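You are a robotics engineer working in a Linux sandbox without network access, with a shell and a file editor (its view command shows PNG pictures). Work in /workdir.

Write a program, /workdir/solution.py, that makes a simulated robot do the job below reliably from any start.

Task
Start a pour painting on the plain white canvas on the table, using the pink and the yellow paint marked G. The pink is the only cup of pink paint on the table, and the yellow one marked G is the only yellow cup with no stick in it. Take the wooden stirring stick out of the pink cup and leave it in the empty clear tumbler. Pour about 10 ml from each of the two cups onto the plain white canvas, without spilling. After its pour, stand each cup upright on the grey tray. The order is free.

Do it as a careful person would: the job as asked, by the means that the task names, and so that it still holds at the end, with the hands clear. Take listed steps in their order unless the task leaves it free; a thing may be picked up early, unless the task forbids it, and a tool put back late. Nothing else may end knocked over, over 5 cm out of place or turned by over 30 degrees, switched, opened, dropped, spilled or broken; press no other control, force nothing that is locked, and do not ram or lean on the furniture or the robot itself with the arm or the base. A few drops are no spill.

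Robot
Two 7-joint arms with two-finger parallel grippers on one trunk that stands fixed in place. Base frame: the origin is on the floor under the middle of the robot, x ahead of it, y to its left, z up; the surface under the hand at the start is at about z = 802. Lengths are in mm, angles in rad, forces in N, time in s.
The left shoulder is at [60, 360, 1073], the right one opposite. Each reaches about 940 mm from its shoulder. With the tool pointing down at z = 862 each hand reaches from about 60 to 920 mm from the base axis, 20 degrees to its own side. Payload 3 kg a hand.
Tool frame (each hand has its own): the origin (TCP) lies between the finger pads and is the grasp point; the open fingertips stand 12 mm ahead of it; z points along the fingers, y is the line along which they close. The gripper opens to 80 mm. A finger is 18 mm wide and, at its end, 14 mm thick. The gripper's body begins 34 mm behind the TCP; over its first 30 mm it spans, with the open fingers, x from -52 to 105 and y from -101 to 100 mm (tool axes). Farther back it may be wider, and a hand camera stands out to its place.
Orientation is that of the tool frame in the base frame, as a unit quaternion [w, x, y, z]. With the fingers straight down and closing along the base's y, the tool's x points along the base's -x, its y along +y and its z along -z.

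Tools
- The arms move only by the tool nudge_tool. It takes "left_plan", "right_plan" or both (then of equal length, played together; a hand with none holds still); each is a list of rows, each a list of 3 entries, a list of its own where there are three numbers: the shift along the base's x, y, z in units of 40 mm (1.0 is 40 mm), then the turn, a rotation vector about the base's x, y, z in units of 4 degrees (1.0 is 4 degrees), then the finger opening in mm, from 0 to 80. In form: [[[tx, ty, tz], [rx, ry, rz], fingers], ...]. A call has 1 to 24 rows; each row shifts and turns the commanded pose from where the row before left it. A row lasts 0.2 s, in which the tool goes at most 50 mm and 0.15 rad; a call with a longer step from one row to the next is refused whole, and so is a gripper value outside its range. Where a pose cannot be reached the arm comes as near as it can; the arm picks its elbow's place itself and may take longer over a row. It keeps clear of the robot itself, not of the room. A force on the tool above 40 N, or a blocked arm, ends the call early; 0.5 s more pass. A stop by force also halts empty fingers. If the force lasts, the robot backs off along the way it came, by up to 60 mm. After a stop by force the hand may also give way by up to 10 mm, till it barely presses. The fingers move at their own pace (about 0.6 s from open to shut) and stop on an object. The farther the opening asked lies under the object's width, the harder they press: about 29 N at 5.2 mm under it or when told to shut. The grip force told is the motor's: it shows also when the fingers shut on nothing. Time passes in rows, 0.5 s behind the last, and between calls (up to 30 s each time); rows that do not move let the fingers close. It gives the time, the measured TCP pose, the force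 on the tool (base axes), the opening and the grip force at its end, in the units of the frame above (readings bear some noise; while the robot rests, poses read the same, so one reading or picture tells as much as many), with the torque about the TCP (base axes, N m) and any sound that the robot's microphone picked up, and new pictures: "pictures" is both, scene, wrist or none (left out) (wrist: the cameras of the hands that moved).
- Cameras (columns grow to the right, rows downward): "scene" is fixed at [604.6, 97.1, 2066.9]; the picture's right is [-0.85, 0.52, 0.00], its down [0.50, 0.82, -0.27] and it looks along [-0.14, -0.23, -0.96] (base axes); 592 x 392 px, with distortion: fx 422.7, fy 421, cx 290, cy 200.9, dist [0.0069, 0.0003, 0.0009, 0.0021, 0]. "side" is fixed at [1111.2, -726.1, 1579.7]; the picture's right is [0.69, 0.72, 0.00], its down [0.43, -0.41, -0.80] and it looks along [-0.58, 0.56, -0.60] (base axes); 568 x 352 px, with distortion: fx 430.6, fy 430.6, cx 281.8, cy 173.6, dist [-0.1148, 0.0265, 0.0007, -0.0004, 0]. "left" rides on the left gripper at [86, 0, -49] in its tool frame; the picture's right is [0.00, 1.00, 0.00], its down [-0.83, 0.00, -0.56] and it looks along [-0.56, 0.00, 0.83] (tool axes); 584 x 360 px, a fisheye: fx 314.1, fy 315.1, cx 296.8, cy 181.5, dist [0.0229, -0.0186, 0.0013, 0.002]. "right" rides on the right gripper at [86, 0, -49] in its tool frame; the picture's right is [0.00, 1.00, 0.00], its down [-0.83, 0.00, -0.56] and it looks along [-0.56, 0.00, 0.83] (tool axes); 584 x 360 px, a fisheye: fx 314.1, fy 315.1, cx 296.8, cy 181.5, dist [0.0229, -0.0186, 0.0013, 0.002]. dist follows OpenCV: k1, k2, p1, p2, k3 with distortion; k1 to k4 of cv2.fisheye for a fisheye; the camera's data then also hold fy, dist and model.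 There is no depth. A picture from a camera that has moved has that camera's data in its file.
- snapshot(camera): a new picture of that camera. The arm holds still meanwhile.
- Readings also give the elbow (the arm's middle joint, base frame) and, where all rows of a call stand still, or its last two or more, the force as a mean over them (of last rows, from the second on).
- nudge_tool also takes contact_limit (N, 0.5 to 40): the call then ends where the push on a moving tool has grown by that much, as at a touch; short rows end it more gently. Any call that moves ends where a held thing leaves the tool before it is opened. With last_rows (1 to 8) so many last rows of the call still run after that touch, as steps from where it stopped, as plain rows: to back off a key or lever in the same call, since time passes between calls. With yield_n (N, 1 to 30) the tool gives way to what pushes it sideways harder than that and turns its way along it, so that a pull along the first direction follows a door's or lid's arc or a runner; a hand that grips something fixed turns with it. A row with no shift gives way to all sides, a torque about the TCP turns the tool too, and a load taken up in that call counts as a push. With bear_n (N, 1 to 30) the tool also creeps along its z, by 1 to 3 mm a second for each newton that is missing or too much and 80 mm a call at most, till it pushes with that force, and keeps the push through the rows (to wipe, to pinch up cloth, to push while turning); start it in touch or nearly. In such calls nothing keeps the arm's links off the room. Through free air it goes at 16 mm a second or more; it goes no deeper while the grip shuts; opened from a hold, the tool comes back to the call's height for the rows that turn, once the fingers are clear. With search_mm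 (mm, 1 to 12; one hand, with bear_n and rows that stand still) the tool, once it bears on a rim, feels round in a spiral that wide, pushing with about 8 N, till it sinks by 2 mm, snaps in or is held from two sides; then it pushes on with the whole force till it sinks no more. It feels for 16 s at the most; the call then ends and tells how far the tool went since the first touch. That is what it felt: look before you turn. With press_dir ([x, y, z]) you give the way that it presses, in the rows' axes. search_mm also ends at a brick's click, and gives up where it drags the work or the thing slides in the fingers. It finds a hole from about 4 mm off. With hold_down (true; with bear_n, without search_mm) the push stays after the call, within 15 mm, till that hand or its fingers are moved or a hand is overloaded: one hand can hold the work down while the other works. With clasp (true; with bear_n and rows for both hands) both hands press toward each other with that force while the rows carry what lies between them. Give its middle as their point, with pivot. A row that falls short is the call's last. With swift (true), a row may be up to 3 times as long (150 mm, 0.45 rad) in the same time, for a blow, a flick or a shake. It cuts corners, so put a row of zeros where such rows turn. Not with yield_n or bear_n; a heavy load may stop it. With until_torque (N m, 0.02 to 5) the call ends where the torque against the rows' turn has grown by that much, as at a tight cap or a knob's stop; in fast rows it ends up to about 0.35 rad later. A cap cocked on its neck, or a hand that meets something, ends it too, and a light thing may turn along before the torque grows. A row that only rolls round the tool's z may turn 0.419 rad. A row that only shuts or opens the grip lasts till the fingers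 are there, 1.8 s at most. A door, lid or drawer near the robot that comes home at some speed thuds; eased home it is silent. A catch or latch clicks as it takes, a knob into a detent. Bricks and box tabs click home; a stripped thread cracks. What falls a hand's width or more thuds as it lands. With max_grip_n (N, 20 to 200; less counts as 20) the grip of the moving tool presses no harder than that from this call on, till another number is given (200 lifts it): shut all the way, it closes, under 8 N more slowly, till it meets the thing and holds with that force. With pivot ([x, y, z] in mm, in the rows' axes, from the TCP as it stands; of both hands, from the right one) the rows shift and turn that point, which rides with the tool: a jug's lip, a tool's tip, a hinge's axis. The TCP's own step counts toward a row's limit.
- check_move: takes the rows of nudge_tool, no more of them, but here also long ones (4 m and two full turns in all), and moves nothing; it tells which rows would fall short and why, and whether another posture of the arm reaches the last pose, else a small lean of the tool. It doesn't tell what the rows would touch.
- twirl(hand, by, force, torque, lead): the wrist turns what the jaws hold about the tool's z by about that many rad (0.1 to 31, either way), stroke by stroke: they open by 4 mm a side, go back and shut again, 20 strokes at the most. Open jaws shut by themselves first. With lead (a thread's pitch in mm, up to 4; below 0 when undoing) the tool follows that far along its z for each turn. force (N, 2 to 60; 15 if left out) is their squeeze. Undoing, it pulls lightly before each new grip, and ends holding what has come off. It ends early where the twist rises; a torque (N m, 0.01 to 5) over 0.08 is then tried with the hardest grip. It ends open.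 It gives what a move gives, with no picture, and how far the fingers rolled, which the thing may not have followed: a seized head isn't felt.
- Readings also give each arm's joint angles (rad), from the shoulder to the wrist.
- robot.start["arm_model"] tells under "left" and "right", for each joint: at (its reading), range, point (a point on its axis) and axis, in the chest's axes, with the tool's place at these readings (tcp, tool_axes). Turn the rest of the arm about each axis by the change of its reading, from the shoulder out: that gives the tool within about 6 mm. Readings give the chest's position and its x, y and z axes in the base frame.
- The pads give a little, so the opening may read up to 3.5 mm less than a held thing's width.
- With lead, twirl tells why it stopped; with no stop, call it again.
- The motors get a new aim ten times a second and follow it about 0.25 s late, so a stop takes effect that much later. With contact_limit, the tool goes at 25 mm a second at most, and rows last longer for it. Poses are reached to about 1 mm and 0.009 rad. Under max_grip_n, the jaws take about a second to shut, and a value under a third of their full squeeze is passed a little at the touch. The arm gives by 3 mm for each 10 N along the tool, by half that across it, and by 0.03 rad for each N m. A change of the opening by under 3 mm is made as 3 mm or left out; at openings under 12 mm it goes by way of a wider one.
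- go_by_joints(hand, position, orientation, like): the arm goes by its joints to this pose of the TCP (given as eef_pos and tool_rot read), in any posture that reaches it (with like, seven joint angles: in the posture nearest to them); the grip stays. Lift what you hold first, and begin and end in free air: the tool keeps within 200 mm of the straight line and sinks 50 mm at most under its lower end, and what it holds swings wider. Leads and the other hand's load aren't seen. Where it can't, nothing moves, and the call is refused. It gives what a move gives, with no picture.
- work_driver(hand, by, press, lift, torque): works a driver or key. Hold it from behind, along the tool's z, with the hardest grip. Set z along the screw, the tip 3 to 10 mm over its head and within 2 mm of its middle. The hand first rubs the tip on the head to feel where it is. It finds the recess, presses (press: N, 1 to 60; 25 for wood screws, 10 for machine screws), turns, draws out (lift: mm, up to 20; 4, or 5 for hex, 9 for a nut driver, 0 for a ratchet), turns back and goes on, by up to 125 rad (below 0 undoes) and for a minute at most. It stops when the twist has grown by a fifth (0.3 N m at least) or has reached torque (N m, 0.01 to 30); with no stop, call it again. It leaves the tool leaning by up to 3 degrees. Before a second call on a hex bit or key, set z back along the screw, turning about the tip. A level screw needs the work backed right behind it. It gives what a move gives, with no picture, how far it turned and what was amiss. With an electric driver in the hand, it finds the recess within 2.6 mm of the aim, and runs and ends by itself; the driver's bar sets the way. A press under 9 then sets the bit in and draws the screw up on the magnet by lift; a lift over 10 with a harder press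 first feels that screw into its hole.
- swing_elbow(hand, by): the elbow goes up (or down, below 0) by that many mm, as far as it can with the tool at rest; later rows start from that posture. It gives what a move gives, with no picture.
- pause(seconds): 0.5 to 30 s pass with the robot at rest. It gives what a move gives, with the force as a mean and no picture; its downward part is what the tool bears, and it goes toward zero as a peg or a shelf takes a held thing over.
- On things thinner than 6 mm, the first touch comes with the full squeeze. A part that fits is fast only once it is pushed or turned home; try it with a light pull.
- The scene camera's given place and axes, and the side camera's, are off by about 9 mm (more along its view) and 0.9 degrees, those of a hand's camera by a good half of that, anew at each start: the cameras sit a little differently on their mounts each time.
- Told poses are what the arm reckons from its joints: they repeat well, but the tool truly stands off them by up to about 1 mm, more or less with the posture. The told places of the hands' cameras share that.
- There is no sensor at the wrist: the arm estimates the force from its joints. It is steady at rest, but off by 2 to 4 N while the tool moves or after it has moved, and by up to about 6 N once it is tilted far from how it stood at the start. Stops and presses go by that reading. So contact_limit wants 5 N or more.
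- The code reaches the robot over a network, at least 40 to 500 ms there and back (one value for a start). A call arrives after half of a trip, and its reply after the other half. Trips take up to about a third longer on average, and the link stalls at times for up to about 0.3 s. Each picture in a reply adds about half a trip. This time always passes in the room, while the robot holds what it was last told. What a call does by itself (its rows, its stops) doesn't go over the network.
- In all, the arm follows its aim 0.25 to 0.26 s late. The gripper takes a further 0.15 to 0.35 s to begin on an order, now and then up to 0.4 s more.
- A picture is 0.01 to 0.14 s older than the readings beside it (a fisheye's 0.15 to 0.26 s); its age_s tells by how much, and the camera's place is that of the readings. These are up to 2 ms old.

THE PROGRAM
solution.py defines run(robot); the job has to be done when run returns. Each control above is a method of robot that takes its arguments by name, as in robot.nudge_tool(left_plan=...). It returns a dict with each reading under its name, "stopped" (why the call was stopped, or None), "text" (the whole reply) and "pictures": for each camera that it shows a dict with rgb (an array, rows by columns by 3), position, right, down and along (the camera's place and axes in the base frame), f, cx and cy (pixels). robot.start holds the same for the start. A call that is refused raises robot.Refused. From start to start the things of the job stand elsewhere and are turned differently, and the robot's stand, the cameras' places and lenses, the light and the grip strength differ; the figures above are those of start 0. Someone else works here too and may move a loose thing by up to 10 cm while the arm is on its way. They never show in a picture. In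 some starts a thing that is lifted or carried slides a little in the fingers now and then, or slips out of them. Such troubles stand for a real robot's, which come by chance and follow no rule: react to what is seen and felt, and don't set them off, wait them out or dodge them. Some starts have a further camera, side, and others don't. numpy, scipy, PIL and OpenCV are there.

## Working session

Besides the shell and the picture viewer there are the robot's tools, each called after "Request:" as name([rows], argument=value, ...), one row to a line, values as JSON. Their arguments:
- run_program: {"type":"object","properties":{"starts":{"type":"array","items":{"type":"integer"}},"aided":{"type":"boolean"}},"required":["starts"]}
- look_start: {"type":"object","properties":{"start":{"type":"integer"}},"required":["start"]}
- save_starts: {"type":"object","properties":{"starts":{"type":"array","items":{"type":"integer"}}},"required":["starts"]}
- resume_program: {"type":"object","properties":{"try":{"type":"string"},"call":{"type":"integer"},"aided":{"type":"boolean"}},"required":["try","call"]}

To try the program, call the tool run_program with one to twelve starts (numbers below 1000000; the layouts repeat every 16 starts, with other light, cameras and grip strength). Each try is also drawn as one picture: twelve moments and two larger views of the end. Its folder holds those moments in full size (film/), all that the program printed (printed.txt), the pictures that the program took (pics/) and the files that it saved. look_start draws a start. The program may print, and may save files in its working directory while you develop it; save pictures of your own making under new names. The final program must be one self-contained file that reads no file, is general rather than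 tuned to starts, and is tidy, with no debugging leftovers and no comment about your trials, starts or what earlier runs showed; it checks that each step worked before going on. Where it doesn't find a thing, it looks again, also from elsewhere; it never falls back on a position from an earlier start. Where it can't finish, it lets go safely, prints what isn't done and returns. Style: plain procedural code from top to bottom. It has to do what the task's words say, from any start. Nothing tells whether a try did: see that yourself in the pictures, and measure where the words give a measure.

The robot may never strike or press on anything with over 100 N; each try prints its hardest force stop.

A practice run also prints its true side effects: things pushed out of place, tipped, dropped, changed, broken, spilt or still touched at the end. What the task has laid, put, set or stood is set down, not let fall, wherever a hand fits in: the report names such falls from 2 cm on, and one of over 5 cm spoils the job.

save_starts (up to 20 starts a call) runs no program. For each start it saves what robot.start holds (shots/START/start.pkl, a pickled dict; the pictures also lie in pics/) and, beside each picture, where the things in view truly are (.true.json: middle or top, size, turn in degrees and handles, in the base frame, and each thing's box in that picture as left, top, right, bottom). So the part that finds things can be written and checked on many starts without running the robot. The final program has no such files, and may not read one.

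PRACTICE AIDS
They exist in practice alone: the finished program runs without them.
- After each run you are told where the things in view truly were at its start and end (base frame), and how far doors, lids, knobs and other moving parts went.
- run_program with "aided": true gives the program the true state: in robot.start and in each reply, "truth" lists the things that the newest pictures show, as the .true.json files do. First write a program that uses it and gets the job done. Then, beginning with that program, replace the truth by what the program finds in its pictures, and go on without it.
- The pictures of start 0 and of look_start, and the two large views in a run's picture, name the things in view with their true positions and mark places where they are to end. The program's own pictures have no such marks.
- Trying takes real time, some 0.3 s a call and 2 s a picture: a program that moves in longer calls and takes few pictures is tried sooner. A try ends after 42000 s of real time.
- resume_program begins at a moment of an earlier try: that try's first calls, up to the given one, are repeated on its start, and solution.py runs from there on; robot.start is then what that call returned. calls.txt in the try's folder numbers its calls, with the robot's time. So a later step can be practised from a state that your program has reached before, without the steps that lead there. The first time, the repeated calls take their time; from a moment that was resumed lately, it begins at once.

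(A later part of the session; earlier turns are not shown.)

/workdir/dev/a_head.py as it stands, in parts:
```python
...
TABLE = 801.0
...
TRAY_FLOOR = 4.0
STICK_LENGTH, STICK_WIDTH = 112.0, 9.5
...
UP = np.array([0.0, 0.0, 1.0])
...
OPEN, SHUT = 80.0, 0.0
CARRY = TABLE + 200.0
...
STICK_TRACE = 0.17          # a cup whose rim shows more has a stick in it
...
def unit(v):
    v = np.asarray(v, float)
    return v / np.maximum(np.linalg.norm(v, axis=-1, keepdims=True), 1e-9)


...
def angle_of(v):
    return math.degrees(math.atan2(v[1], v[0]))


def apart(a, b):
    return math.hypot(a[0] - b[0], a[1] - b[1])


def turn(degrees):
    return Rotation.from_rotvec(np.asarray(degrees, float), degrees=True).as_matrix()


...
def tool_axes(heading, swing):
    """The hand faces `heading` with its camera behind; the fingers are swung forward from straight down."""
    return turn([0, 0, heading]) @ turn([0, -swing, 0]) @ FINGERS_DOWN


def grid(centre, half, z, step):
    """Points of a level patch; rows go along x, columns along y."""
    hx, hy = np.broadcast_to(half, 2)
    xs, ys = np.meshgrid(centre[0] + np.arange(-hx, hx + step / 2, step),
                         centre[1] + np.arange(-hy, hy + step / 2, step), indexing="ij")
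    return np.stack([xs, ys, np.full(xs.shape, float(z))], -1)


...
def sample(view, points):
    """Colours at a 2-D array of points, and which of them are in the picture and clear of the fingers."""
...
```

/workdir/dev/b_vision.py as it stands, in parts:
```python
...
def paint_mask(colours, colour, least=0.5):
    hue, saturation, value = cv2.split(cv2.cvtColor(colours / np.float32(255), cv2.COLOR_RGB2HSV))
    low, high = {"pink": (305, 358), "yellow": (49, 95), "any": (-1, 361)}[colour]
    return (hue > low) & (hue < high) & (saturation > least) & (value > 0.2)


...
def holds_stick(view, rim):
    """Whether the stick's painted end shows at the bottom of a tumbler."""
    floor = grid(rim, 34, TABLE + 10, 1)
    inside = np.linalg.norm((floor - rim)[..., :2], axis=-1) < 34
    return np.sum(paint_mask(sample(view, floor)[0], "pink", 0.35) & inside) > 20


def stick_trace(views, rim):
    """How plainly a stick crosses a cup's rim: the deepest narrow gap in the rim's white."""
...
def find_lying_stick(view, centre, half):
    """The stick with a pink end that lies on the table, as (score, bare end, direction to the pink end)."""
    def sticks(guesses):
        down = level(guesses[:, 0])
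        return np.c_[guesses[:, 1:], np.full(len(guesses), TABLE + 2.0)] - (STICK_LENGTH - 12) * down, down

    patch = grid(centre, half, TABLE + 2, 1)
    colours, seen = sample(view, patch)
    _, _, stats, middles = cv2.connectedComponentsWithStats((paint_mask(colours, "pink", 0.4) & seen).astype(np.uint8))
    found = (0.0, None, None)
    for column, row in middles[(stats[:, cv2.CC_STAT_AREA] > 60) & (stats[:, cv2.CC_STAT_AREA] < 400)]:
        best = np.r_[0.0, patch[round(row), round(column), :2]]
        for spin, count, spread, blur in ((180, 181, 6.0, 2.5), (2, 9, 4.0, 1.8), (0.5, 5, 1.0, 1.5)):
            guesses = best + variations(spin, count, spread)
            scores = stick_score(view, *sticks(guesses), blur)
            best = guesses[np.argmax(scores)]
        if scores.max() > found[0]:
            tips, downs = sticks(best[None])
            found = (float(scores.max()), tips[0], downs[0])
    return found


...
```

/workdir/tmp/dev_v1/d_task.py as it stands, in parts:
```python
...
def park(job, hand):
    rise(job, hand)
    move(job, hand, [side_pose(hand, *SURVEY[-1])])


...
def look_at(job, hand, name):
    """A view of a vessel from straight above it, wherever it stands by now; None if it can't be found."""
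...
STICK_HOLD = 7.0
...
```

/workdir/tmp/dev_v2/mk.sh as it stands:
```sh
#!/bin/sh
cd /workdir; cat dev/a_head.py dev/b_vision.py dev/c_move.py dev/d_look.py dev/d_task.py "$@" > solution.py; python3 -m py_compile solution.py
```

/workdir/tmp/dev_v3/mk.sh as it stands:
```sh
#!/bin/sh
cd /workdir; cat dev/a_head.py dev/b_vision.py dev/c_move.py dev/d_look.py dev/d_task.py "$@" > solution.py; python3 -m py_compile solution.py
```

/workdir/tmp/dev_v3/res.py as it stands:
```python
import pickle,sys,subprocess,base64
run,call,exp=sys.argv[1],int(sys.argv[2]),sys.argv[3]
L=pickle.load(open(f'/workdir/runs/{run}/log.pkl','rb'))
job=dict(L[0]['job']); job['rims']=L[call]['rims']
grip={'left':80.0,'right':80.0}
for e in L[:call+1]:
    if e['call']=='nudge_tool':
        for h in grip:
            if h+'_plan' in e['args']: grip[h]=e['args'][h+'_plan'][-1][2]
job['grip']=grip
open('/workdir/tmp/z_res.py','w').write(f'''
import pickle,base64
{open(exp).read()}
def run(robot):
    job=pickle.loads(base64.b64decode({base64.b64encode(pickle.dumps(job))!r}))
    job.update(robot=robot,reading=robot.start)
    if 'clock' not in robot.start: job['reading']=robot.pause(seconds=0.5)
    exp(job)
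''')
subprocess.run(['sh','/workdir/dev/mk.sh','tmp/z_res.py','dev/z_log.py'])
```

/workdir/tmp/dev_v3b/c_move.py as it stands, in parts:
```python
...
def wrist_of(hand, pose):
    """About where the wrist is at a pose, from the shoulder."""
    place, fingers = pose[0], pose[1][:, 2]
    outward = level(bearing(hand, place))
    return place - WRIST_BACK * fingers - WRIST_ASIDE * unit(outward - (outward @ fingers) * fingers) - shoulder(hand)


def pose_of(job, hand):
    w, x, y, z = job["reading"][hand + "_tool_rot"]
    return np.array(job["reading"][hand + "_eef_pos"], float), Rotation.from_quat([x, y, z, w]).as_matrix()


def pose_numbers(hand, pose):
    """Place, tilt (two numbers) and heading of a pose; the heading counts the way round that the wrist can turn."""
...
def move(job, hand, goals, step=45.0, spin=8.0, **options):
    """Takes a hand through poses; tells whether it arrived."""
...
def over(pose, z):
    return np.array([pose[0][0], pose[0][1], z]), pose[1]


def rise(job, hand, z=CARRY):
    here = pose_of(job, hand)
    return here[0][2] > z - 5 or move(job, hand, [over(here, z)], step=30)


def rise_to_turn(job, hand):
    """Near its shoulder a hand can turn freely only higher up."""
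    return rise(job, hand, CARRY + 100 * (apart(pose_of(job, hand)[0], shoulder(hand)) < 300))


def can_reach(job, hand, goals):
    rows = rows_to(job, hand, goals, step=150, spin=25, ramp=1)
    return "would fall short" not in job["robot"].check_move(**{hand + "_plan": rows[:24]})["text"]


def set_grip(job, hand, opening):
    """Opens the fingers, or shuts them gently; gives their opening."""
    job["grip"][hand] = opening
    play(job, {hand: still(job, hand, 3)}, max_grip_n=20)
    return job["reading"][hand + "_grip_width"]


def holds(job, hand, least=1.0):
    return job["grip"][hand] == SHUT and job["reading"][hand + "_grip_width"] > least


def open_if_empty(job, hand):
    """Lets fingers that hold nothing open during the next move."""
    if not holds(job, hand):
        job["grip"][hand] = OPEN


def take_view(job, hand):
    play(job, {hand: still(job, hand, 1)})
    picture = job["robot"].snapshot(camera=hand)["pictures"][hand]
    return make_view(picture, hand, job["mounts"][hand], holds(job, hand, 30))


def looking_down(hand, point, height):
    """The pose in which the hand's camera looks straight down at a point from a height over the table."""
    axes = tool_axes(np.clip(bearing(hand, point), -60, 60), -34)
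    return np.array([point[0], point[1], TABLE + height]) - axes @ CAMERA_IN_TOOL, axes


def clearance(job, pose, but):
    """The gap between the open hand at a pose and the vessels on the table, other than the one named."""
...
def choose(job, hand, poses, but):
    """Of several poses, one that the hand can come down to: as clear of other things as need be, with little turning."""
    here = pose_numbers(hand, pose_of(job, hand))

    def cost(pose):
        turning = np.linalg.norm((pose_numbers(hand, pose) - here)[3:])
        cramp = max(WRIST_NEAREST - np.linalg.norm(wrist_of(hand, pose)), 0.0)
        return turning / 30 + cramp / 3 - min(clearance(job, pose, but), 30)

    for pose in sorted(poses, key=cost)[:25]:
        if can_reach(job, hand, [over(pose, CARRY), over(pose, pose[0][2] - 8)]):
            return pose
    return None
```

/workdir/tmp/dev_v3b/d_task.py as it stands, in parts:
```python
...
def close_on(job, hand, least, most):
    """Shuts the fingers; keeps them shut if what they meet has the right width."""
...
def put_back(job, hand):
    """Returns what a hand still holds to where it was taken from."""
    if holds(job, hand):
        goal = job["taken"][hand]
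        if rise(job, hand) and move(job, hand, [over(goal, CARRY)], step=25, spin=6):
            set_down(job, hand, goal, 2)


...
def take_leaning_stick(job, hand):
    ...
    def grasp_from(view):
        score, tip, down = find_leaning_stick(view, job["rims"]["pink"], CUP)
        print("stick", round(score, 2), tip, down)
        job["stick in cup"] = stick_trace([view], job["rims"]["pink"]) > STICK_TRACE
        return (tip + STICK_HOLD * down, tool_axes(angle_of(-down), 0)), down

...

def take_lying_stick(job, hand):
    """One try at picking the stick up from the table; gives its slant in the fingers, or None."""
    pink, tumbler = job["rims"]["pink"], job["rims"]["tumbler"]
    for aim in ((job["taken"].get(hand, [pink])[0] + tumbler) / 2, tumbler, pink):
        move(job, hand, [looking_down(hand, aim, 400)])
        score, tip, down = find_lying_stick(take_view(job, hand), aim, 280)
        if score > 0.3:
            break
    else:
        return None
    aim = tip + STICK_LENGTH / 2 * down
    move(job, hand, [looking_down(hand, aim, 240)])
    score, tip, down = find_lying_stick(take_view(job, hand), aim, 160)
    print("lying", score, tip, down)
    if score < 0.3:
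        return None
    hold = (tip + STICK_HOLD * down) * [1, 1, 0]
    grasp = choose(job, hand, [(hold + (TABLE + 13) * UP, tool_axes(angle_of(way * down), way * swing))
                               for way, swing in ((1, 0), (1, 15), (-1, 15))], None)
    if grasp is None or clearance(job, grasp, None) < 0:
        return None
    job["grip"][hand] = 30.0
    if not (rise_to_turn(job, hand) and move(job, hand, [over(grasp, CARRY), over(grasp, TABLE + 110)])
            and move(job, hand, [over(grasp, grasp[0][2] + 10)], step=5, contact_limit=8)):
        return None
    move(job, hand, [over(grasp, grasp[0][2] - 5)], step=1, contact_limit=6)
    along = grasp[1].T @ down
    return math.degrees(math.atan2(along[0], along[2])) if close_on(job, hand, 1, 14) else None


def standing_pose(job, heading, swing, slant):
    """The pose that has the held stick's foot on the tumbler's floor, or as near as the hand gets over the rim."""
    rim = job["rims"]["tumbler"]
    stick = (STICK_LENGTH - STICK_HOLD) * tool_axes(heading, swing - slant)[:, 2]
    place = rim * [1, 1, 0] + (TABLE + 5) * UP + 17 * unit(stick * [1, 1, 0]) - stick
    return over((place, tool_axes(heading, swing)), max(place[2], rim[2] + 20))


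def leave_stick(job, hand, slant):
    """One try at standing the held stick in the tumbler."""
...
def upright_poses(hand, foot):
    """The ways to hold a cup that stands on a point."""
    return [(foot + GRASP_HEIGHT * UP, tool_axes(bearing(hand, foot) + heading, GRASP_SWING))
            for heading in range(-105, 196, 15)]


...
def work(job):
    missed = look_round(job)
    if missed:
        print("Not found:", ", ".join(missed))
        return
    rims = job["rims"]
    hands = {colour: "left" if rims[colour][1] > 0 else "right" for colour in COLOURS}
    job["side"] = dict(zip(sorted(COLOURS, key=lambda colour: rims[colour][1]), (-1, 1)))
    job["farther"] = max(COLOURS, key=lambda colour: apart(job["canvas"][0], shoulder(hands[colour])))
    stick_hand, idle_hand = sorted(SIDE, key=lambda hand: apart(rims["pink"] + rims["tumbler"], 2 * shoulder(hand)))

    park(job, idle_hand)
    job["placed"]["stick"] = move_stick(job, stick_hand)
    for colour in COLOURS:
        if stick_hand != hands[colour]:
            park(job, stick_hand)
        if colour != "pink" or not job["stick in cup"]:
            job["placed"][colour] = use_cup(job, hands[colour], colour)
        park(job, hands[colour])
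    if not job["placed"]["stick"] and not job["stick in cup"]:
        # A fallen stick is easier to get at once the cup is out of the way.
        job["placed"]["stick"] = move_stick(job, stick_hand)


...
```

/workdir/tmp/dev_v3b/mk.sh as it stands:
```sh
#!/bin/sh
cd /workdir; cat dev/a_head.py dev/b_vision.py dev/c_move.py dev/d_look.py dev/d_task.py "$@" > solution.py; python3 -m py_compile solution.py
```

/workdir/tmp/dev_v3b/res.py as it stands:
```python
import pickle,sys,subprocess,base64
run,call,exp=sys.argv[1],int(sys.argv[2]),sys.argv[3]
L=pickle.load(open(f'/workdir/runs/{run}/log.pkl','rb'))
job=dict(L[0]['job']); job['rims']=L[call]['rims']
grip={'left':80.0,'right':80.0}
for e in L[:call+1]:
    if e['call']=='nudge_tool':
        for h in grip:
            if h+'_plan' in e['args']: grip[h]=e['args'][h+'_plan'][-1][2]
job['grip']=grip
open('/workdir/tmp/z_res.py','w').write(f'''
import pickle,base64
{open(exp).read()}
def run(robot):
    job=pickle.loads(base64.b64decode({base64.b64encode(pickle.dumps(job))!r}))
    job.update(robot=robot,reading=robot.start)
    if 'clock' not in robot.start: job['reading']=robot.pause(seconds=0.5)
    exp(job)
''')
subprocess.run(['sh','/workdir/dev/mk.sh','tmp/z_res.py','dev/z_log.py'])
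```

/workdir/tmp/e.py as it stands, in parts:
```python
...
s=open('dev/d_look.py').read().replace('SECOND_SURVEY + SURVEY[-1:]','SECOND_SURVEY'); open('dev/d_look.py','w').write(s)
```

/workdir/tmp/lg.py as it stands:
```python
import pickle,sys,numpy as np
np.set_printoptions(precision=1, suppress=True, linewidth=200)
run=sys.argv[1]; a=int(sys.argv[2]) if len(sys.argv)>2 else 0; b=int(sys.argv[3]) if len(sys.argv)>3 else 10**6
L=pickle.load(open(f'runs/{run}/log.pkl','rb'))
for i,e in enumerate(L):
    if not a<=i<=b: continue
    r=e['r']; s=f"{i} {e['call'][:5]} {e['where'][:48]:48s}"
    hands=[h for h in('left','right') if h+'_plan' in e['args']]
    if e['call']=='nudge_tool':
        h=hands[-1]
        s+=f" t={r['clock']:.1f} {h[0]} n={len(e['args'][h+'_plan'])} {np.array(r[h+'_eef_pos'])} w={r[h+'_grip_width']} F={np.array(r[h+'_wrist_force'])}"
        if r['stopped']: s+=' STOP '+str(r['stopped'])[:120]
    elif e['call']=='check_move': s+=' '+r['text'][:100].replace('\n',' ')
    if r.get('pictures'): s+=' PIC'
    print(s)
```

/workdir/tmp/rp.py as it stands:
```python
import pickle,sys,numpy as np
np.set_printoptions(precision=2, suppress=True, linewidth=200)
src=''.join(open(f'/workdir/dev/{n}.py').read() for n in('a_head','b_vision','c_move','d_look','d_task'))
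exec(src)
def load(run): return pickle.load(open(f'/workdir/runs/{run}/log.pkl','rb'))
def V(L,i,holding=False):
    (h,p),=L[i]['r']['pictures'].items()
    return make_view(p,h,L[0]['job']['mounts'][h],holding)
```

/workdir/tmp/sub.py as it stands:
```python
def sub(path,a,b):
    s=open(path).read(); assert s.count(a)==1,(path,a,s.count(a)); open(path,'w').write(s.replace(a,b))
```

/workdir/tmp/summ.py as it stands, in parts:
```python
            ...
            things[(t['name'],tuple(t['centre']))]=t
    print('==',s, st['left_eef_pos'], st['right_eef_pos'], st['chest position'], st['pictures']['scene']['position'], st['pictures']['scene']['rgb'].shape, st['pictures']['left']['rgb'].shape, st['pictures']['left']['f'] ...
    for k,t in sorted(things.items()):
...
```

```bash
cd /workdir && grep -n PORTION_AREA dev/a_head.py; python3 tmp/lg.py 016_start21 40 60 | grep PIC; python3 tmp/lg.py 016_start28 40 60 | grep PIC; python3 tmp/ml.py 016_start21 "[47,50]" 2; cat > tmp/t7.py <<'E'
exec(open('/workdir/tmp/rp.py').read())
for run in ('016_start21','016_start28'):
    L=load(run); n=0
    for i,e in enumerate(L):
        if e['call']=='snapshot' and e['where'].startswith('take_view<take_lying') and n<4:
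            n+=1
            v=V(L,i); c=np.array([400,-370,803.])
            patch=grid(c,100,TABLE+2,1); colours,seen=sample(v,patch)
            for th in (0.4,0.3):
                _,_,st,mid=cv2.connectedComponentsWithStats((paint_mask(colours,'pink',th)&seen).astype(np.uint8))
                print(run,i,th,[(int(s[4]),patch[round(m[1]),round(m[0]),:2].round()) for s,m in zip(st[1:],mid[1:]) if s[4]>20])
E
python3 tmp/t7.py
```

```text
35:PORTION_AREA = 5400.0       # mm2 of canvas that a portion covers once it has spread
40 snaps take_view<from_above<look_at<move_stick<work     PIC
44 snaps take_view<from_above<look_at<take_leaning_stick< PIC
47 snaps take_view<take_lying_stick<move_stick<work       PIC
50 snaps take_view<take_lying_stick<move_stick<work       PIC
53 snaps take_view<take_lying_stick<move_stick<work       PIC
56 snaps take_view<from_above<look_at<move_stick<work     PIC
60 snaps take_view<from_above<look_at<take_leaning_stick< PIC
41 snaps take_view<from_above<look_at<move_stick<work     PIC
45 snaps take_view<from_above<look_at<take_leaning_stick< PIC
48 snaps take_view<take_lying_stick<move_stick<work       PIC
51 snaps take_view<take_lying_stick<move_stick<work       PIC
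54 snaps take_view<take_lying_stick<move_stick<work       PIC
57 snaps take_view<from_above<look_at<move_stick<work     PIC
016_start21 47 0.4 [(410, array([ 392., -370.])), (74, array([ 497., -274.]))]
016_start21 47 0.3 [(465, array([ 392., -370.])), (88, array([ 496., -274.]))]
016_start21 50 0.4 [(423, array([ 392., -370.]))]
016_start21 50 0.3 [(477, array([ 392., -371.])), (127, array([ 496., -278.]))]
016_start21 53 0.4 [(421, array([ 392., -369.])), (517, array([ 491., -282.]))]
016_start21 53 0.3 [(485, array([ 392., -369.])), (558, array([ 491., -283.]))]
016_start21 63 0.4 [(417, array([ 392., -370.])), (71, array([ 497., -274.]))]
016_start21 63 0.3 [(467, array([ 392., -370.])), (83, array([ 496., -274.]))]
016_start28 48 0.4 [(402, array([ 328., -371.])), (2563, array([ 469., -316.]))]
016_start28 48 0.3 [(452, array([ 329., -372.])), (2726, array([ 469., -316.]))]
016_start28 51 0.4 [(401, array([ 328., -372.])), (115, array([ 457., -337.])), (1900, array([ 476., -305.]))]
016_start28 51 0.3 [(457, array([ 329., -372.])), (466, array([ 455., -333.])), (2044, array([ 476., -305.]))]
016_start28 54 0.4 [(408, array([ 329., -371.])), (2724, array([ 459., -322.]))]
016_start28 54 0.3 [(463, array([ 329., -371.])), (2875, array([ 459., -323.]))]
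016_start28 64 0.4 [(400, array([ 329., -371.])), (2554, array([ 469., -316.]))]
016_start28 64 0.3 [(450, array([ 329., -371.])), (2719, array([ 469., -316.]))]
```

View /workdir/tmp/m.png

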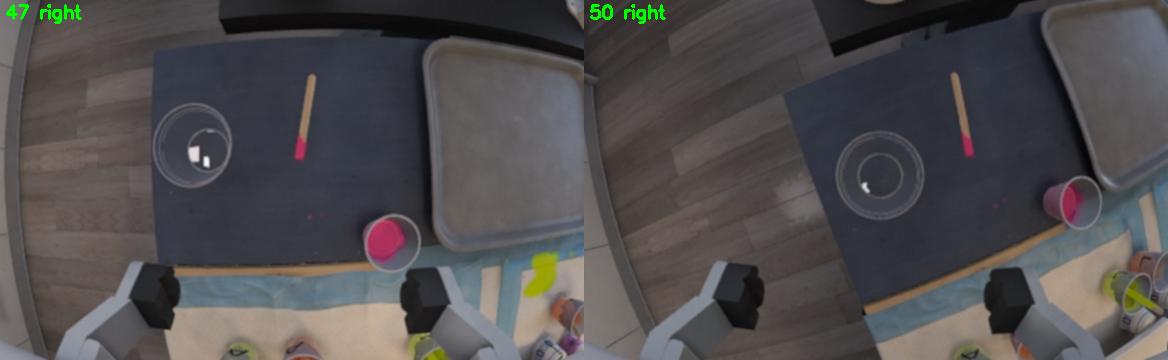

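```bash
cd /workdir && cat > tmp/e.py <<'E'
exec(open('tmp/sub.py').read())
sub('dev/b_vision.py','(stats[:, cv2.CC_STAT_AREA] > 60) & (stats[:, cv2.CC_STAT_AREA] < 400)','(stats[:, cv2.CC_STAT_AREA] > 100) & (stats[:, cv2.CC_STAT_AREA] < 700)')
s=open('dev/d_task.py').read()
a=s.index('    hold = (tip + STICK_HOLD * down) * [1, 1, 0]'); b=s.index('def standing_pose')
s=s[:a]+'''    # The bare end can be taken only with the fingers leaning toward the other end, or it won't stand in the tumbler.
    end, middle = (tip + hold * down + 11 * UP for hold in (STICK_HOLD, STICK_LENGTH / 2))
    by_end = [(end, tool_axes(angle_of(way * down), way * swing)) for way in (1, -1) for swing in (0, 15)]
    by_middle = [(middle, tool_axes(angle_of(way * down), swing)) for way in (1, -1) for swing in (0, -15, -30)]
    grasp = choose(job, hand, by_end, None) or choose(job, hand, by_middle, None)
    job["grip"][hand] = 30.0
    if not (grasp and rise_to_turn(job, hand) and move(job, hand, [over(grasp, CARRY), over(grasp, TABLE + 110)])
            and move(job, hand, [over(grasp, grasp[0][2] + 10)], step=5, contact_limit=8)):
        return None
    move(job, hand, [over(grasp, grasp[0][2] - 5)], step=1, contact_limit=6)
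    print("pinch", pose_numbers(hand, pose_of(job, hand)), job["reading"][hand + "_wrist_force"])
    if not close_on(job, hand, 1, 14):
        return None
    if grasp[0] is middle:
        # Out on the tray the hand can get at the bare end.
        job["taken"][hand] = over((job["tray"][0], grasp[1]), job["taken"][hand][0][2] + TRAY_FLOOR + 2)
        return None
    along = grasp[1].T @ down
    return math.degrees(math.atan2(along[0], along[2]))


'''+s[b:]
open('dev/d_task.py','w').write(s)
sub('dev/c_move.py','''        if can_reach(job, hand, [over(pose, CARRY), over(pose, pose[0][2] - 8)]):''','''        if clearance(job, pose, but) > 0 and can_reach(job, hand, [over(pose, CARRY), over(pose, pose[0][2] - 8)]):''')
E
python3 tmp/e.py; grep -h grasp runs/014*/out.txt | awk '{print $NF}' | sort -n | head -5 | tr '\n' ' '
cat > tmp/x2.py <<'E'
def exp(job):
    job['stick in cup']=False; job['taken']={}
    hand='right'
    for _ in range(2):
        slant=take_lying_stick(job,hand)
        print('got',slant,job['reading']['right_grip_width'])
        for _ in range(3):
            if slant is not None and rise(job, hand) and holds(job, hand):
                leave_stick(job, hand, slant)
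        put_back(job, hand)
        if slant is not None: break
    print(holds_stick(look_at(job,hand,'tumbler'),job['rims']['tumbler']))
E
sed -n 44,48p runs/016_start22/calls.txt | cut -c1-120; python3 dev/res.py 016_start22 43 tmp/x2.py
```

```text
14 14 14 14 31 44 77.1 s snapshot
45 79.2 s nudge_tool
46 80.1 s nudge_tool
47 80.3 s snapshot
48 82.4 s nudge_tool
```

```bash
cd /workdir && sed -i 's/if clearance(job, pose, but) > 0 and/if clearance(job, pose, but) > -5 and/' dev/c_move.py && python3 dev/res.py 016_start22 43 tmp/x2.py
```

```text
(no output)
```

Request:
resume_program(try="016_start22", call=43, aided=true)

```text
start 22: the program ran to its end; ended at 97 s after 26 calls; force stops 0; side effects: none; picture: runs/017_start22/film.png
truly, at the start (base frame, mm): pink-tipped cup-g stirring stick middle [443.0, -267.0, 853.0], turned -12.0 degrees; plastic tumbler middle [388.0, -451.0, 836.0], turned -99.0 degrees; paint cup middle [459.0, -270.0, 836.0], turned -90.0 degrees; white canvas middle [842.0, -7.0, 868.0], turned -91.0 degrees; drip tray middle [310.0, 9.0, 811.0], turned 92.0 degrees; paint cup middle [431.0, 260.0, 835.0], turned -130.0 degrees; orange-tipped cup-g stirring stick middle [634.0, 73.0, 856.0], turned 99.0 degrees; paint cup middle [631.0, 89.0, 837.0], turned -90.0 degrees; orange-tipped cup-l stirring stick middle [616.0, -129.0, 854.0], turned -9.0 degrees; paper cup middle [714.0, 66.0, 831.0], turned -82.0 degrees; orange-tipped cup-a stirring stick middle [625.0, -361.0, 856.0], turned -108.0 degrees; yellow-tipped cup-p stirring stick middle [644.0, 249.0, 854.0], turned 36.0 degrees; paper cup middle [724.0, 138.0, 831.0], turned -58.0 degrees; paint cup middle [631.0, -131.0, 837.0],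 turned -90.0 degrees; paper cup middle [714.0, -91.0, 831.0], turned -75.0 degrees; paint cup middle [620.0, -377.0, 837.0], turned -90.0 degrees
truly, at the end (base frame, mm):
```

```bash
cd /workdir; cat runs/017_start22/out.txt; python3 - <<'E'
exec(open('/workdir/tmp/rp.py').read())
L=load('017_start22')
for i,e in enumerate(L[:16]):
    print(i,e['call'],e['where'][:40], e['r']['text'][:260].replace('\n',' ') if e['call']=='check_move' else (e['r'].get('right_eef_pos'),e['r'].get('stopped')))
job=L[0]['job']; tip=np.array([292.1,-332.2,803]); down=unit([1,-0.2,0])
for hold,sw in ((11,(0,15,-15)),(56,(0,-15,-30)),(100,(0,-15,-30))):
    for way in (1,-1):
        for s in sw:
            p=(tip+hold*down+11*UP,tool_axes(angle_of(way*down),s))
            print(hold,way,s,round(clearance(job,p,None)),round(np.linalg.norm(wrist_of('right',p))),wrist_of('right',p).round())
E
```

```text
lying 0.7524661353478829 [ 291.9 -332.   803. ] [ 1.  -0.2  0. ]
got None 79.7
lying 0.7566068787127733 [ 292. -332.  803.] [ 1.  -0.2  0. ]
got None 29.4
False
0 start  ([500.5, -262.2, 992.0], None)
1 nudge_tool move<take_lying_stick<exp ([467.4, -361.1, 1112.6], None)
2 nudge_tool take_view<take_lying_stick<exp ([467.4, -361.0, 1112.4], None)
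3 snapshot take_view<take_lying_stick<exp (None, None)
4 nudge_tool move<take_lying_stick<exp ([388.9, -341.7, 952.0], None)
5 nudge_tool take_view<take_lying_stick<exp ([388.4, -341.6, 952.4], None)
6 snapshot take_view<take_lying_stick<exp (None, None)
7 check_move can_reach<choose<take_lying_stick<exp right hand would fall short: row 8, 9 (row 8: the arm would meet the robot's body; short by 55.0 mm and 0.0 rad; another posture of the arm reaches the last pose)
8 check_move can_reach<choose<take_lying_stick<exp right hand would fall short: row 6, 7, 8, 9 (row 6: the arm would meet the robot's body; short by 8.0 mm and 0.244 rad; another posture of the arm reaches the last pose)
9 check_move can_reach<choose<take_lying_stick<exp right hand would fall short: row 3, 4, 5 (row 3: joint 2, 4 at its end (1 is at the shoulder); short by 12.0 mm and 0.105 rad; another posture of the arm reaches the last pose)
10 check_move can_reach<choose<take_lying_stick<exp right hand would fall short: row 3, 4 (row 3: joint 2, 4 at its end (1 is at the shoulder); short by 31.0 mm and 0.0 rad; another posture of the arm reaches the last pose)
11 check_move can_reach<choose<take_lying_stick<exp right hand would fall short: row 6, 7, 8, 9 (row 6: the arm would meet the robot's body; short by 5.0 mm and 0.227 rad; another posture of the arm reaches the last pose)
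12 nudge_tool move<take_lying_stick<exp ([466.9, -361.5, 1112.4], None)
13 nudge_tool take_view<take_lying_stick<exp ([466.9, -361.4, 1112.2], None)
14 snapshot take_view<take_lying_stick<exp (None, None)
15 nudge_tool move<take_lying_stick<exp ([390.4, -340.8, 952.1], None)
11 1 0 3 165 [155.  16. -52.]
11 1 15 14 135 [106.  25. -81.]
11 1 -15 -12 214 [211.   4. -37.]
11 -1 0 20 165 [155.  16. -52.]
11 -1 15 5 214 [211.   4. -37.]
11 -1 -15 22 135 [106.  25. -81.]
56 1 0 -38 206 [199.  12. -52.]
56 1 -15 -48 257 [255.  -0. -37.]
56 1 -30 -49 315 [312. -14. -38.]
56 -1 0 -25 206 [199.  12. -52.]
56 -1 -15 -15 171 [150.  21. -81.]
56 -1 -30 -3 166 [ 109.   26. -122.]
100 1 0 -38 248 [242.   6. -52.]
100 1 -15 -39 300 [298.  -6. -37.]
100 1 -30 -43 357 [355. -19. -37.]
100 -1 0 -35 248 [242.   6. -52.]
100 -1 -15 -30 210 [193.  15. -81.]
100 -1 -30 -25 196 [ 152.   21. -122.]
```

```bash
cd /workdir && cat > tmp/e.py <<'E'
exec(open('tmp/sub.py').read())
s=open('dev/d_task.py').read()
a=s.index('def take_lying_stick'); b=s.index('def standing_pose')
s=s[:a]+'''def touch_table(job, hand, poses, opening):
    """Brings the fingertips down till they touch, in the best of some poses; tells whether one had room."""
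    goal = choose(job, hand, poses, None)
    if goal is None:
        return False
    job["grip"][hand] = opening
    if not (rise_to_turn(job, hand) and move(job, hand, [over(goal, CARRY), over(goal, TABLE + 110)])
            and move(job, hand, [over(goal, goal[0][2] + 12)], step=5, contact_limit=8)):
        return False
    move(job, hand, [over(goal, goal[0][2] - 5)], step=1, contact_limit=6)
    print("touch", pose_numbers(hand, pose_of(job, hand)), job["reading"][hand + "_wrist_force"])
    return True


def slide_stick(job, hand, middle, goal):
    """Slides the lying stick over the table under the fingertips."""
    shift = (goal - middle) * [1, 1, 0]
    poses = [(middle + 13 * UP, axes) for _, axes in upright_poses(hand, middle)]
    poses = [pose for pose in poses if all(clearance(job, (pose[0] + part * shift, pose[1]), None) > 0 for part in (0.5, 1))]
    if touch_table(job, hand, poses, SHUT):
        place, axes = pose_of(job, hand)
        move(job, hand, [(place + shift, axes)], step=6, bear_n=6, press_dir=[0, 0, -1])
        print("slid", pose_numbers(hand, pose_of(job, hand)), job["reading"][hand + "_wrist_force"])


def take_lying_stick(job, hand):
    """One try at picking the stick up from the table; gives its slant in the fingers, or None."""
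    origin, tumbler = job["stick's origin"], job["rims"]["tumbler"]
    for aim in ((origin + tumbler) / 2, tumbler, origin):
        move(job, hand, [looking_down(hand, aim, 400)])
        score, tip, down = find_lying_stick(take_view(job, hand), aim, 280)
        if score > 0.3:
            break
    else:
        return None
    middle = tip + STICK_LENGTH / 2 * down
    move(job, hand, [looking_down(hand, middle, 240)])
    score, tip, down = find_lying_stick(take_view(job, hand), middle, 160)
    print("lying", score, tip, down)
    if score < 0.3:
        return None
    grasps = [(tip + STICK_HOLD * down + 11 * UP, tool_axes(angle_of(way * down), way * swing))
              for way in (1, -1) for swing in (0, 15)]
    if touch_table(job, hand, grasps, 30.0):
        along = down @ pose_of(job, hand)[1]
        return math.degrees(math.atan2(along[0], along[2])) if close_on(job, hand, 1, 14) else None
    if job["placed"].get("pink"):
        slide_stick(job, hand, tip + STICK_LENGTH / 2 * down, origin)
    return None


'''+s[b:]
open('dev/d_task.py','w').write(s)
sub('dev/d_task.py','''        job["stick in cup"] = stick_trace([view], job["rims"]["pink"]) > STICK_TRACE
''','''        job["stick in cup"] = stick_trace([view], job["rims"]["pink"]) > STICK_TRACE
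''')
sub('dev/d_task.py','''    park(job, idle_hand)
    job["placed"]["stick"]''','''    park(job, idle_hand)
    job["stick's origin"] = rims["pink"]
    job["placed"]["stick"]''')
E
python3 tmp/e.py
cat > tmp/x2.py <<'E'
def exp(job):
    job['stick in cup']=False; job['taken']={}; job["stick's origin"]=np.array([370.,-235,870]); job['placed']={'pink':True}
    hand='right'
    for _ in range(3):
        rise_to_turn(job,hand); open_if_empty(job,hand)
        slant=take_lying_stick(job,hand)
        print('got',slant,job['reading']['right_grip_width'])
        for _ in range(3):
            if slant is not None and rise(job, hand) and holds(job, hand):
                leave_stick(job, hand, slant)
        put_back(job, hand)
        if slant is not None: break
    print(holds_stick(look_at(job,hand,'tumbler'),job['rims']['tumbler']))
E
python3 dev/res.py 016_start22 43 tmp/x2.py
```

```text
(no output)
```

Request:
resume_program(try="016_start22", call=43, aided=true)

```text
start 22: the program ran to its end; ended at 109 s after 46 calls; force stops 0; side effects: none; picture: runs/018_start22/film.png
truly, at the start (base frame, mm): pink-tipped cup-g stirring stick middle [443.0, -267.0, 853.0], turned -12.0 degrees; plastic tumbler middle [388.0, -451.0, 836.0], turned -99.0 degrees; paint cup middle [459.0, -270.0, 836.0], turned -90.0 degrees; white canvas middle [842.0, -7.0, 868.0], turned -91.0 degrees; drip tray middle [310.0, 9.0, 811.0], turned 92.0 degrees; paint cup middle [431.0, 260.0, 835.0], turned -130.0 degrees; orange-tipped cup-g stirring stick middle [634.0, 73.0, 856.0], turned 99.0 degrees; paint cup middle [631.0, 89.0, 837.0], turned -90.0 degrees; orange-tipped cup-l stirring stick middle [616.0, -129.0, 854.0], turned -9.0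 degrees; paper cup middle [714.0, 66.0, 831.0], turned -82.0 degrees; orange-tipped cup-a stirring stick middle [625.0, -361.0, 856.0], turned -108.0 degrees; yellow-tipped cup-p stirring stick middle [644.0, 249.0, 854.0], turned 36.0 degrees; paper cup middle [724.0, 138.0, 831.0], turned -58.0 degrees; paint cup middle [631.0, -131.0, 837.0], turned -90.0 degrees; paper cup middle [714.0, -91.0, 831.0], turned -75.0 degrees; paint cup middle [620.0, -377.0, 837.0], turned -90.0 degrees
truly, at the end (base frame, mm):
```

```bash
cd /workdir && cat runs/018_start22/out.txt runs/018_start22/printed.txt; python3 tmp/lg.py 018_start22 5 70 | cut -c1-170
```

```text
lying 0.7580418003102143 [ 291.9 -331.9  803. ] [ 1.  -0.2  0. ]
got None 79.7
lying 0.7572038353731234 [ 292.  -331.9  803. ] [ 1.  -0.2  0. ]
got None 79.7
lying 0.7584882099181414 [ 291.9 -331.9  803. ] [ 1.  -0.2  0. ]
got None 79.7
False
5 nudge move<take_lying_stick<exp                        t=83.4 r n=6 [ 388.9 -341.8  952.5] w=79.7 F=[ 1.3 -0.5  2.5]
6 nudge take_view<take_lying_stick<exp                   t=84.3 r n=1 [ 388.9 -341.8  952.8] w=79.7 F=[ 1.7 -0.5  2.1]
7 snaps take_view<take_lying_stick<exp                   PIC
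8 check can_reach<choose<touch_table<take_lying_stick<ex right hand would fall short: row 8, 9 (row 8: the arm would meet the robot's body; short by 55.0 mm 
9 check can_reach<choose<touch_table<take_lying_stick<ex right hand would fall short: row 6, 7, 8, 9 (row 6: the arm would meet the robot's body; short by 9.
10 check can_reach<choose<touch_table<take_lying_stick<ex right hand would fall short: row 3, 4, 5 (row 3: joint 2, 4 at its end (1 is at the shoulder); short
11 check can_reach<choose<touch_table<take_lying_stick<ex right hand would fall short: row 3, 4 (row 3: joint 2, 4 at its end (1 is at the shoulder); short by
12 check can_reach<choose<touch_table<slide_stick<take_ly right hand would fall short: row 7, 8, 9 (row 7: the arm would meet the robot's body; short by 10.0 
13 check can_reach<choose<touch_table<slide_stick<take_ly right hand would fall short: row 6, 7, 8 (row 6: the arm would meet the robot's body; short by 3.0 m
14 check can_reach<choose<touch_table<slide_stick<take_ly right hand would fall short: row 6, 7, 8, 9 (row 6: the arm would meet the robot's body; short by 5.
15 nudge move<rise<rise_to_turn<exp                       t=87.7 r n=4 [ 389.  -341.8 1000.4] w=79.7 F=[-0.5 -0.5 -0.1]
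16 nudge move<take_lying_stick<exp                        t=89.4 r n=5 [ 423.5 -340.8 1113. ] w=79.7 F=[0.1 0.3 0.1]
17 nudge take_view<take_lying_stick<exp                   t=90.3 r n=1 [ 423.3 -340.8 1112.5] w=79.7 F=[0.1 0.4 0.2]
18 snaps take_view<take_lying_stick<exp                   PIC
19 nudge move<take_lying_stick<exp                        t=92.6 r n=6 [ 388.8 -341.1  952.2] w=79.7 F=[ 0.5 -0.1  2.8]
20 nudge take_view<take_lying_stick<exp                   t=93.5 r n=1 [ 388.8 -341.2  952.4] w=79.7 F=[ 0.6 -0.1  2.8]
21 snaps take_view<take_lying_stick<exp                   PIC
22 check can_reach<choose<touch_table<take_lying_stick<ex right hand would fall short: row 8, 9 (row 8: the arm would meet the robot's body; short by 55.0 mm 
23 check can_reach<choose<touch_table<take_lying_stick<ex right hand would fall short: row 6, 7, 8, 9 (row 6: the arm would meet the robot's body; short by 8.
24 check can_reach<choose<touch_table<take_lying_stick<ex right hand would fall short: row 3, 4, 5 (row 3: joint 2, 4 at its end (1 is at the shoulder); short
25 check can_reach<choose<touch_table<take_lying_stick<ex right hand would fall short: row 3, 4 (row 3: joint 2, 4 at its end (1 is at the shoulder); short by
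26 check can_reach<choose<touch_table<slide_stick<take_ly right hand would fall short: row 6, 7, 8 (row 6: the arm would meet the robot's body; short by 9.0 m
27 check can_reach<choose<touch_table<slide_stick<take_ly right hand would fall short: row 6, 7, 8 (row 6: the arm would meet the robot's body; short by 3.0 m
28 check can_reach<choose<touch_table<slide_stick<take_ly right hand would fall short: row 6, 7, 8, 9 (row 6: the arm would meet the robot's body; short by 5.
29 nudge move<rise<rise_to_turn<exp                       t=96.9 r n=4 [ 388.3 -341.2 1000.5] w=79.7 F=[-0.9  0.9  0.5]
30 nudge move<take_lying_stick<exp                        t=98.6 r n=5 [ 423.9 -341.3 1112.2] w=79.7 F=[ 0.  -0.3  2.2]
31 nudge take_view<take_lying_stick<exp                   t=99.5 r n=1 [ 424.  -341.3 1112.2] w=79.7 F=[ 0.1 -0.3  2.2]
32 snaps take_view<take_lying_stick<exp                   PIC
33 nudge move<take_lying_stick<exp                        t=101.8 r n=6 [ 388.9 -341.   951.9] w=79.7 F=[-0.6  0.3  3.2]
34 nudge take_view<take_lying_stick<exp                   t=102.7 r n=1 [ 388.9 -341.   952.1] w=79.7 F=[-0.6  0.2  3. ]
35 snaps take_view<take_lying_stick<exp                   PIC
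36 check can_reach<choose<touch_table<take_lying_stick<ex right hand would fall short: row 8, 9 (row 8: the arm would meet the robot's body; short by 53.0 mm 
37 check can_reach<choose<touch_table<take_lying_stick<ex right hand would fall short: row 3, 4, 5 (row 3: joint 2, 4 at its end (1 is at the shoulder); short
38 check can_reach<choose<touch_table<take_lying_stick<ex right hand would fall short: row 6, 7, 8, 9 (row 6: the arm would meet the robot's body; short by 8.
39 check can_reach<choose<touch_table<take_lying_stick<ex right hand would fall short: row 3, 4 (row 3: joint 2, 4 at its end (1 is at the shoulder); short by
40 check can_reach<choose<touch_table<slide_stick<take_ly right hand would fall short: row 7, 8, 9 (row 7: the arm would meet the robot's body; short by 10.0 
41 check can_reach<choose<touch_table<slide_stick<take_ly right hand would fall short: row 6, 7, 8 (row 6: the arm would meet the robot's body; short by 4.0 m
42 check can_reach<choose<touch_table<slide_stick<take_ly right hand would fall short: row 6, 7, 8, 9 (row 6: the arm would meet the robot's body; short by 5.
43 nudge move<rise<rise_to_turn<look_at<exp               t=106.1 r n=4 [ 388.8 -340.3 1001.3] w=79.7 F=[-0.3  0.1  1.4]
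44 nudge move<from_above<look_at<exp                      t=107.8 r n=5 [ 431.8 -464.   992.3] w=79.7 F=[-0.6  0.8  0.4]
45 nudge take_view<from_above<look_at<exp                 t=108.7 r n=1 [ 431.7 -463.5  992.3] w=79.7 F=[-0.6  0.8  0.5]
46 snaps take_view<from_above<look_at<exp                 PIC
```

```bash
cd /workdir && cat > tmp/zB.py <<'E'


# ---- experiment
def pour(job, hand, colour):
    job['poured'][colour] = 10
_use_cup = use_cup
def use_cup(job, hand, colour):
    return True if colour == 'yellow' else _use_cup(job, hand, colour)
_leave_stick = leave_stick
def leave_stick(job, hand, slant):
    if 'dropped' not in job:
        job['dropped'] = True
        here = pose_of(job, hand)
        t = job['rims']['tumbler']
        f = min({(388,-451):0.5, (320,-515):0.3, (388,-491):0.5, (250,-254):0.25, (456,-387):0.0, (430,-423):0.2}.items(), key=lambda kv: apart(kv[0], t))[1]
        off = (here[0] - job['rims']['pink']) * [1, 1, 0]
        move(job, hand, [(here[0] + f * (t - job['rims']['pink']) * [1, 1, 0] - 0.8 * f * off - (45 * UP if f == 0 else 0), turn([0, 0, 25 * (f > 0)]) @ here[1])])
        set_grip(job, hand, 20.0); set_grip(job, hand, SHUT)
    _leave_stick(job, hand, slant)
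E
sh dev/mk.sh tmp/zB.py dev/z_log.py
```

```text
(no output)
```

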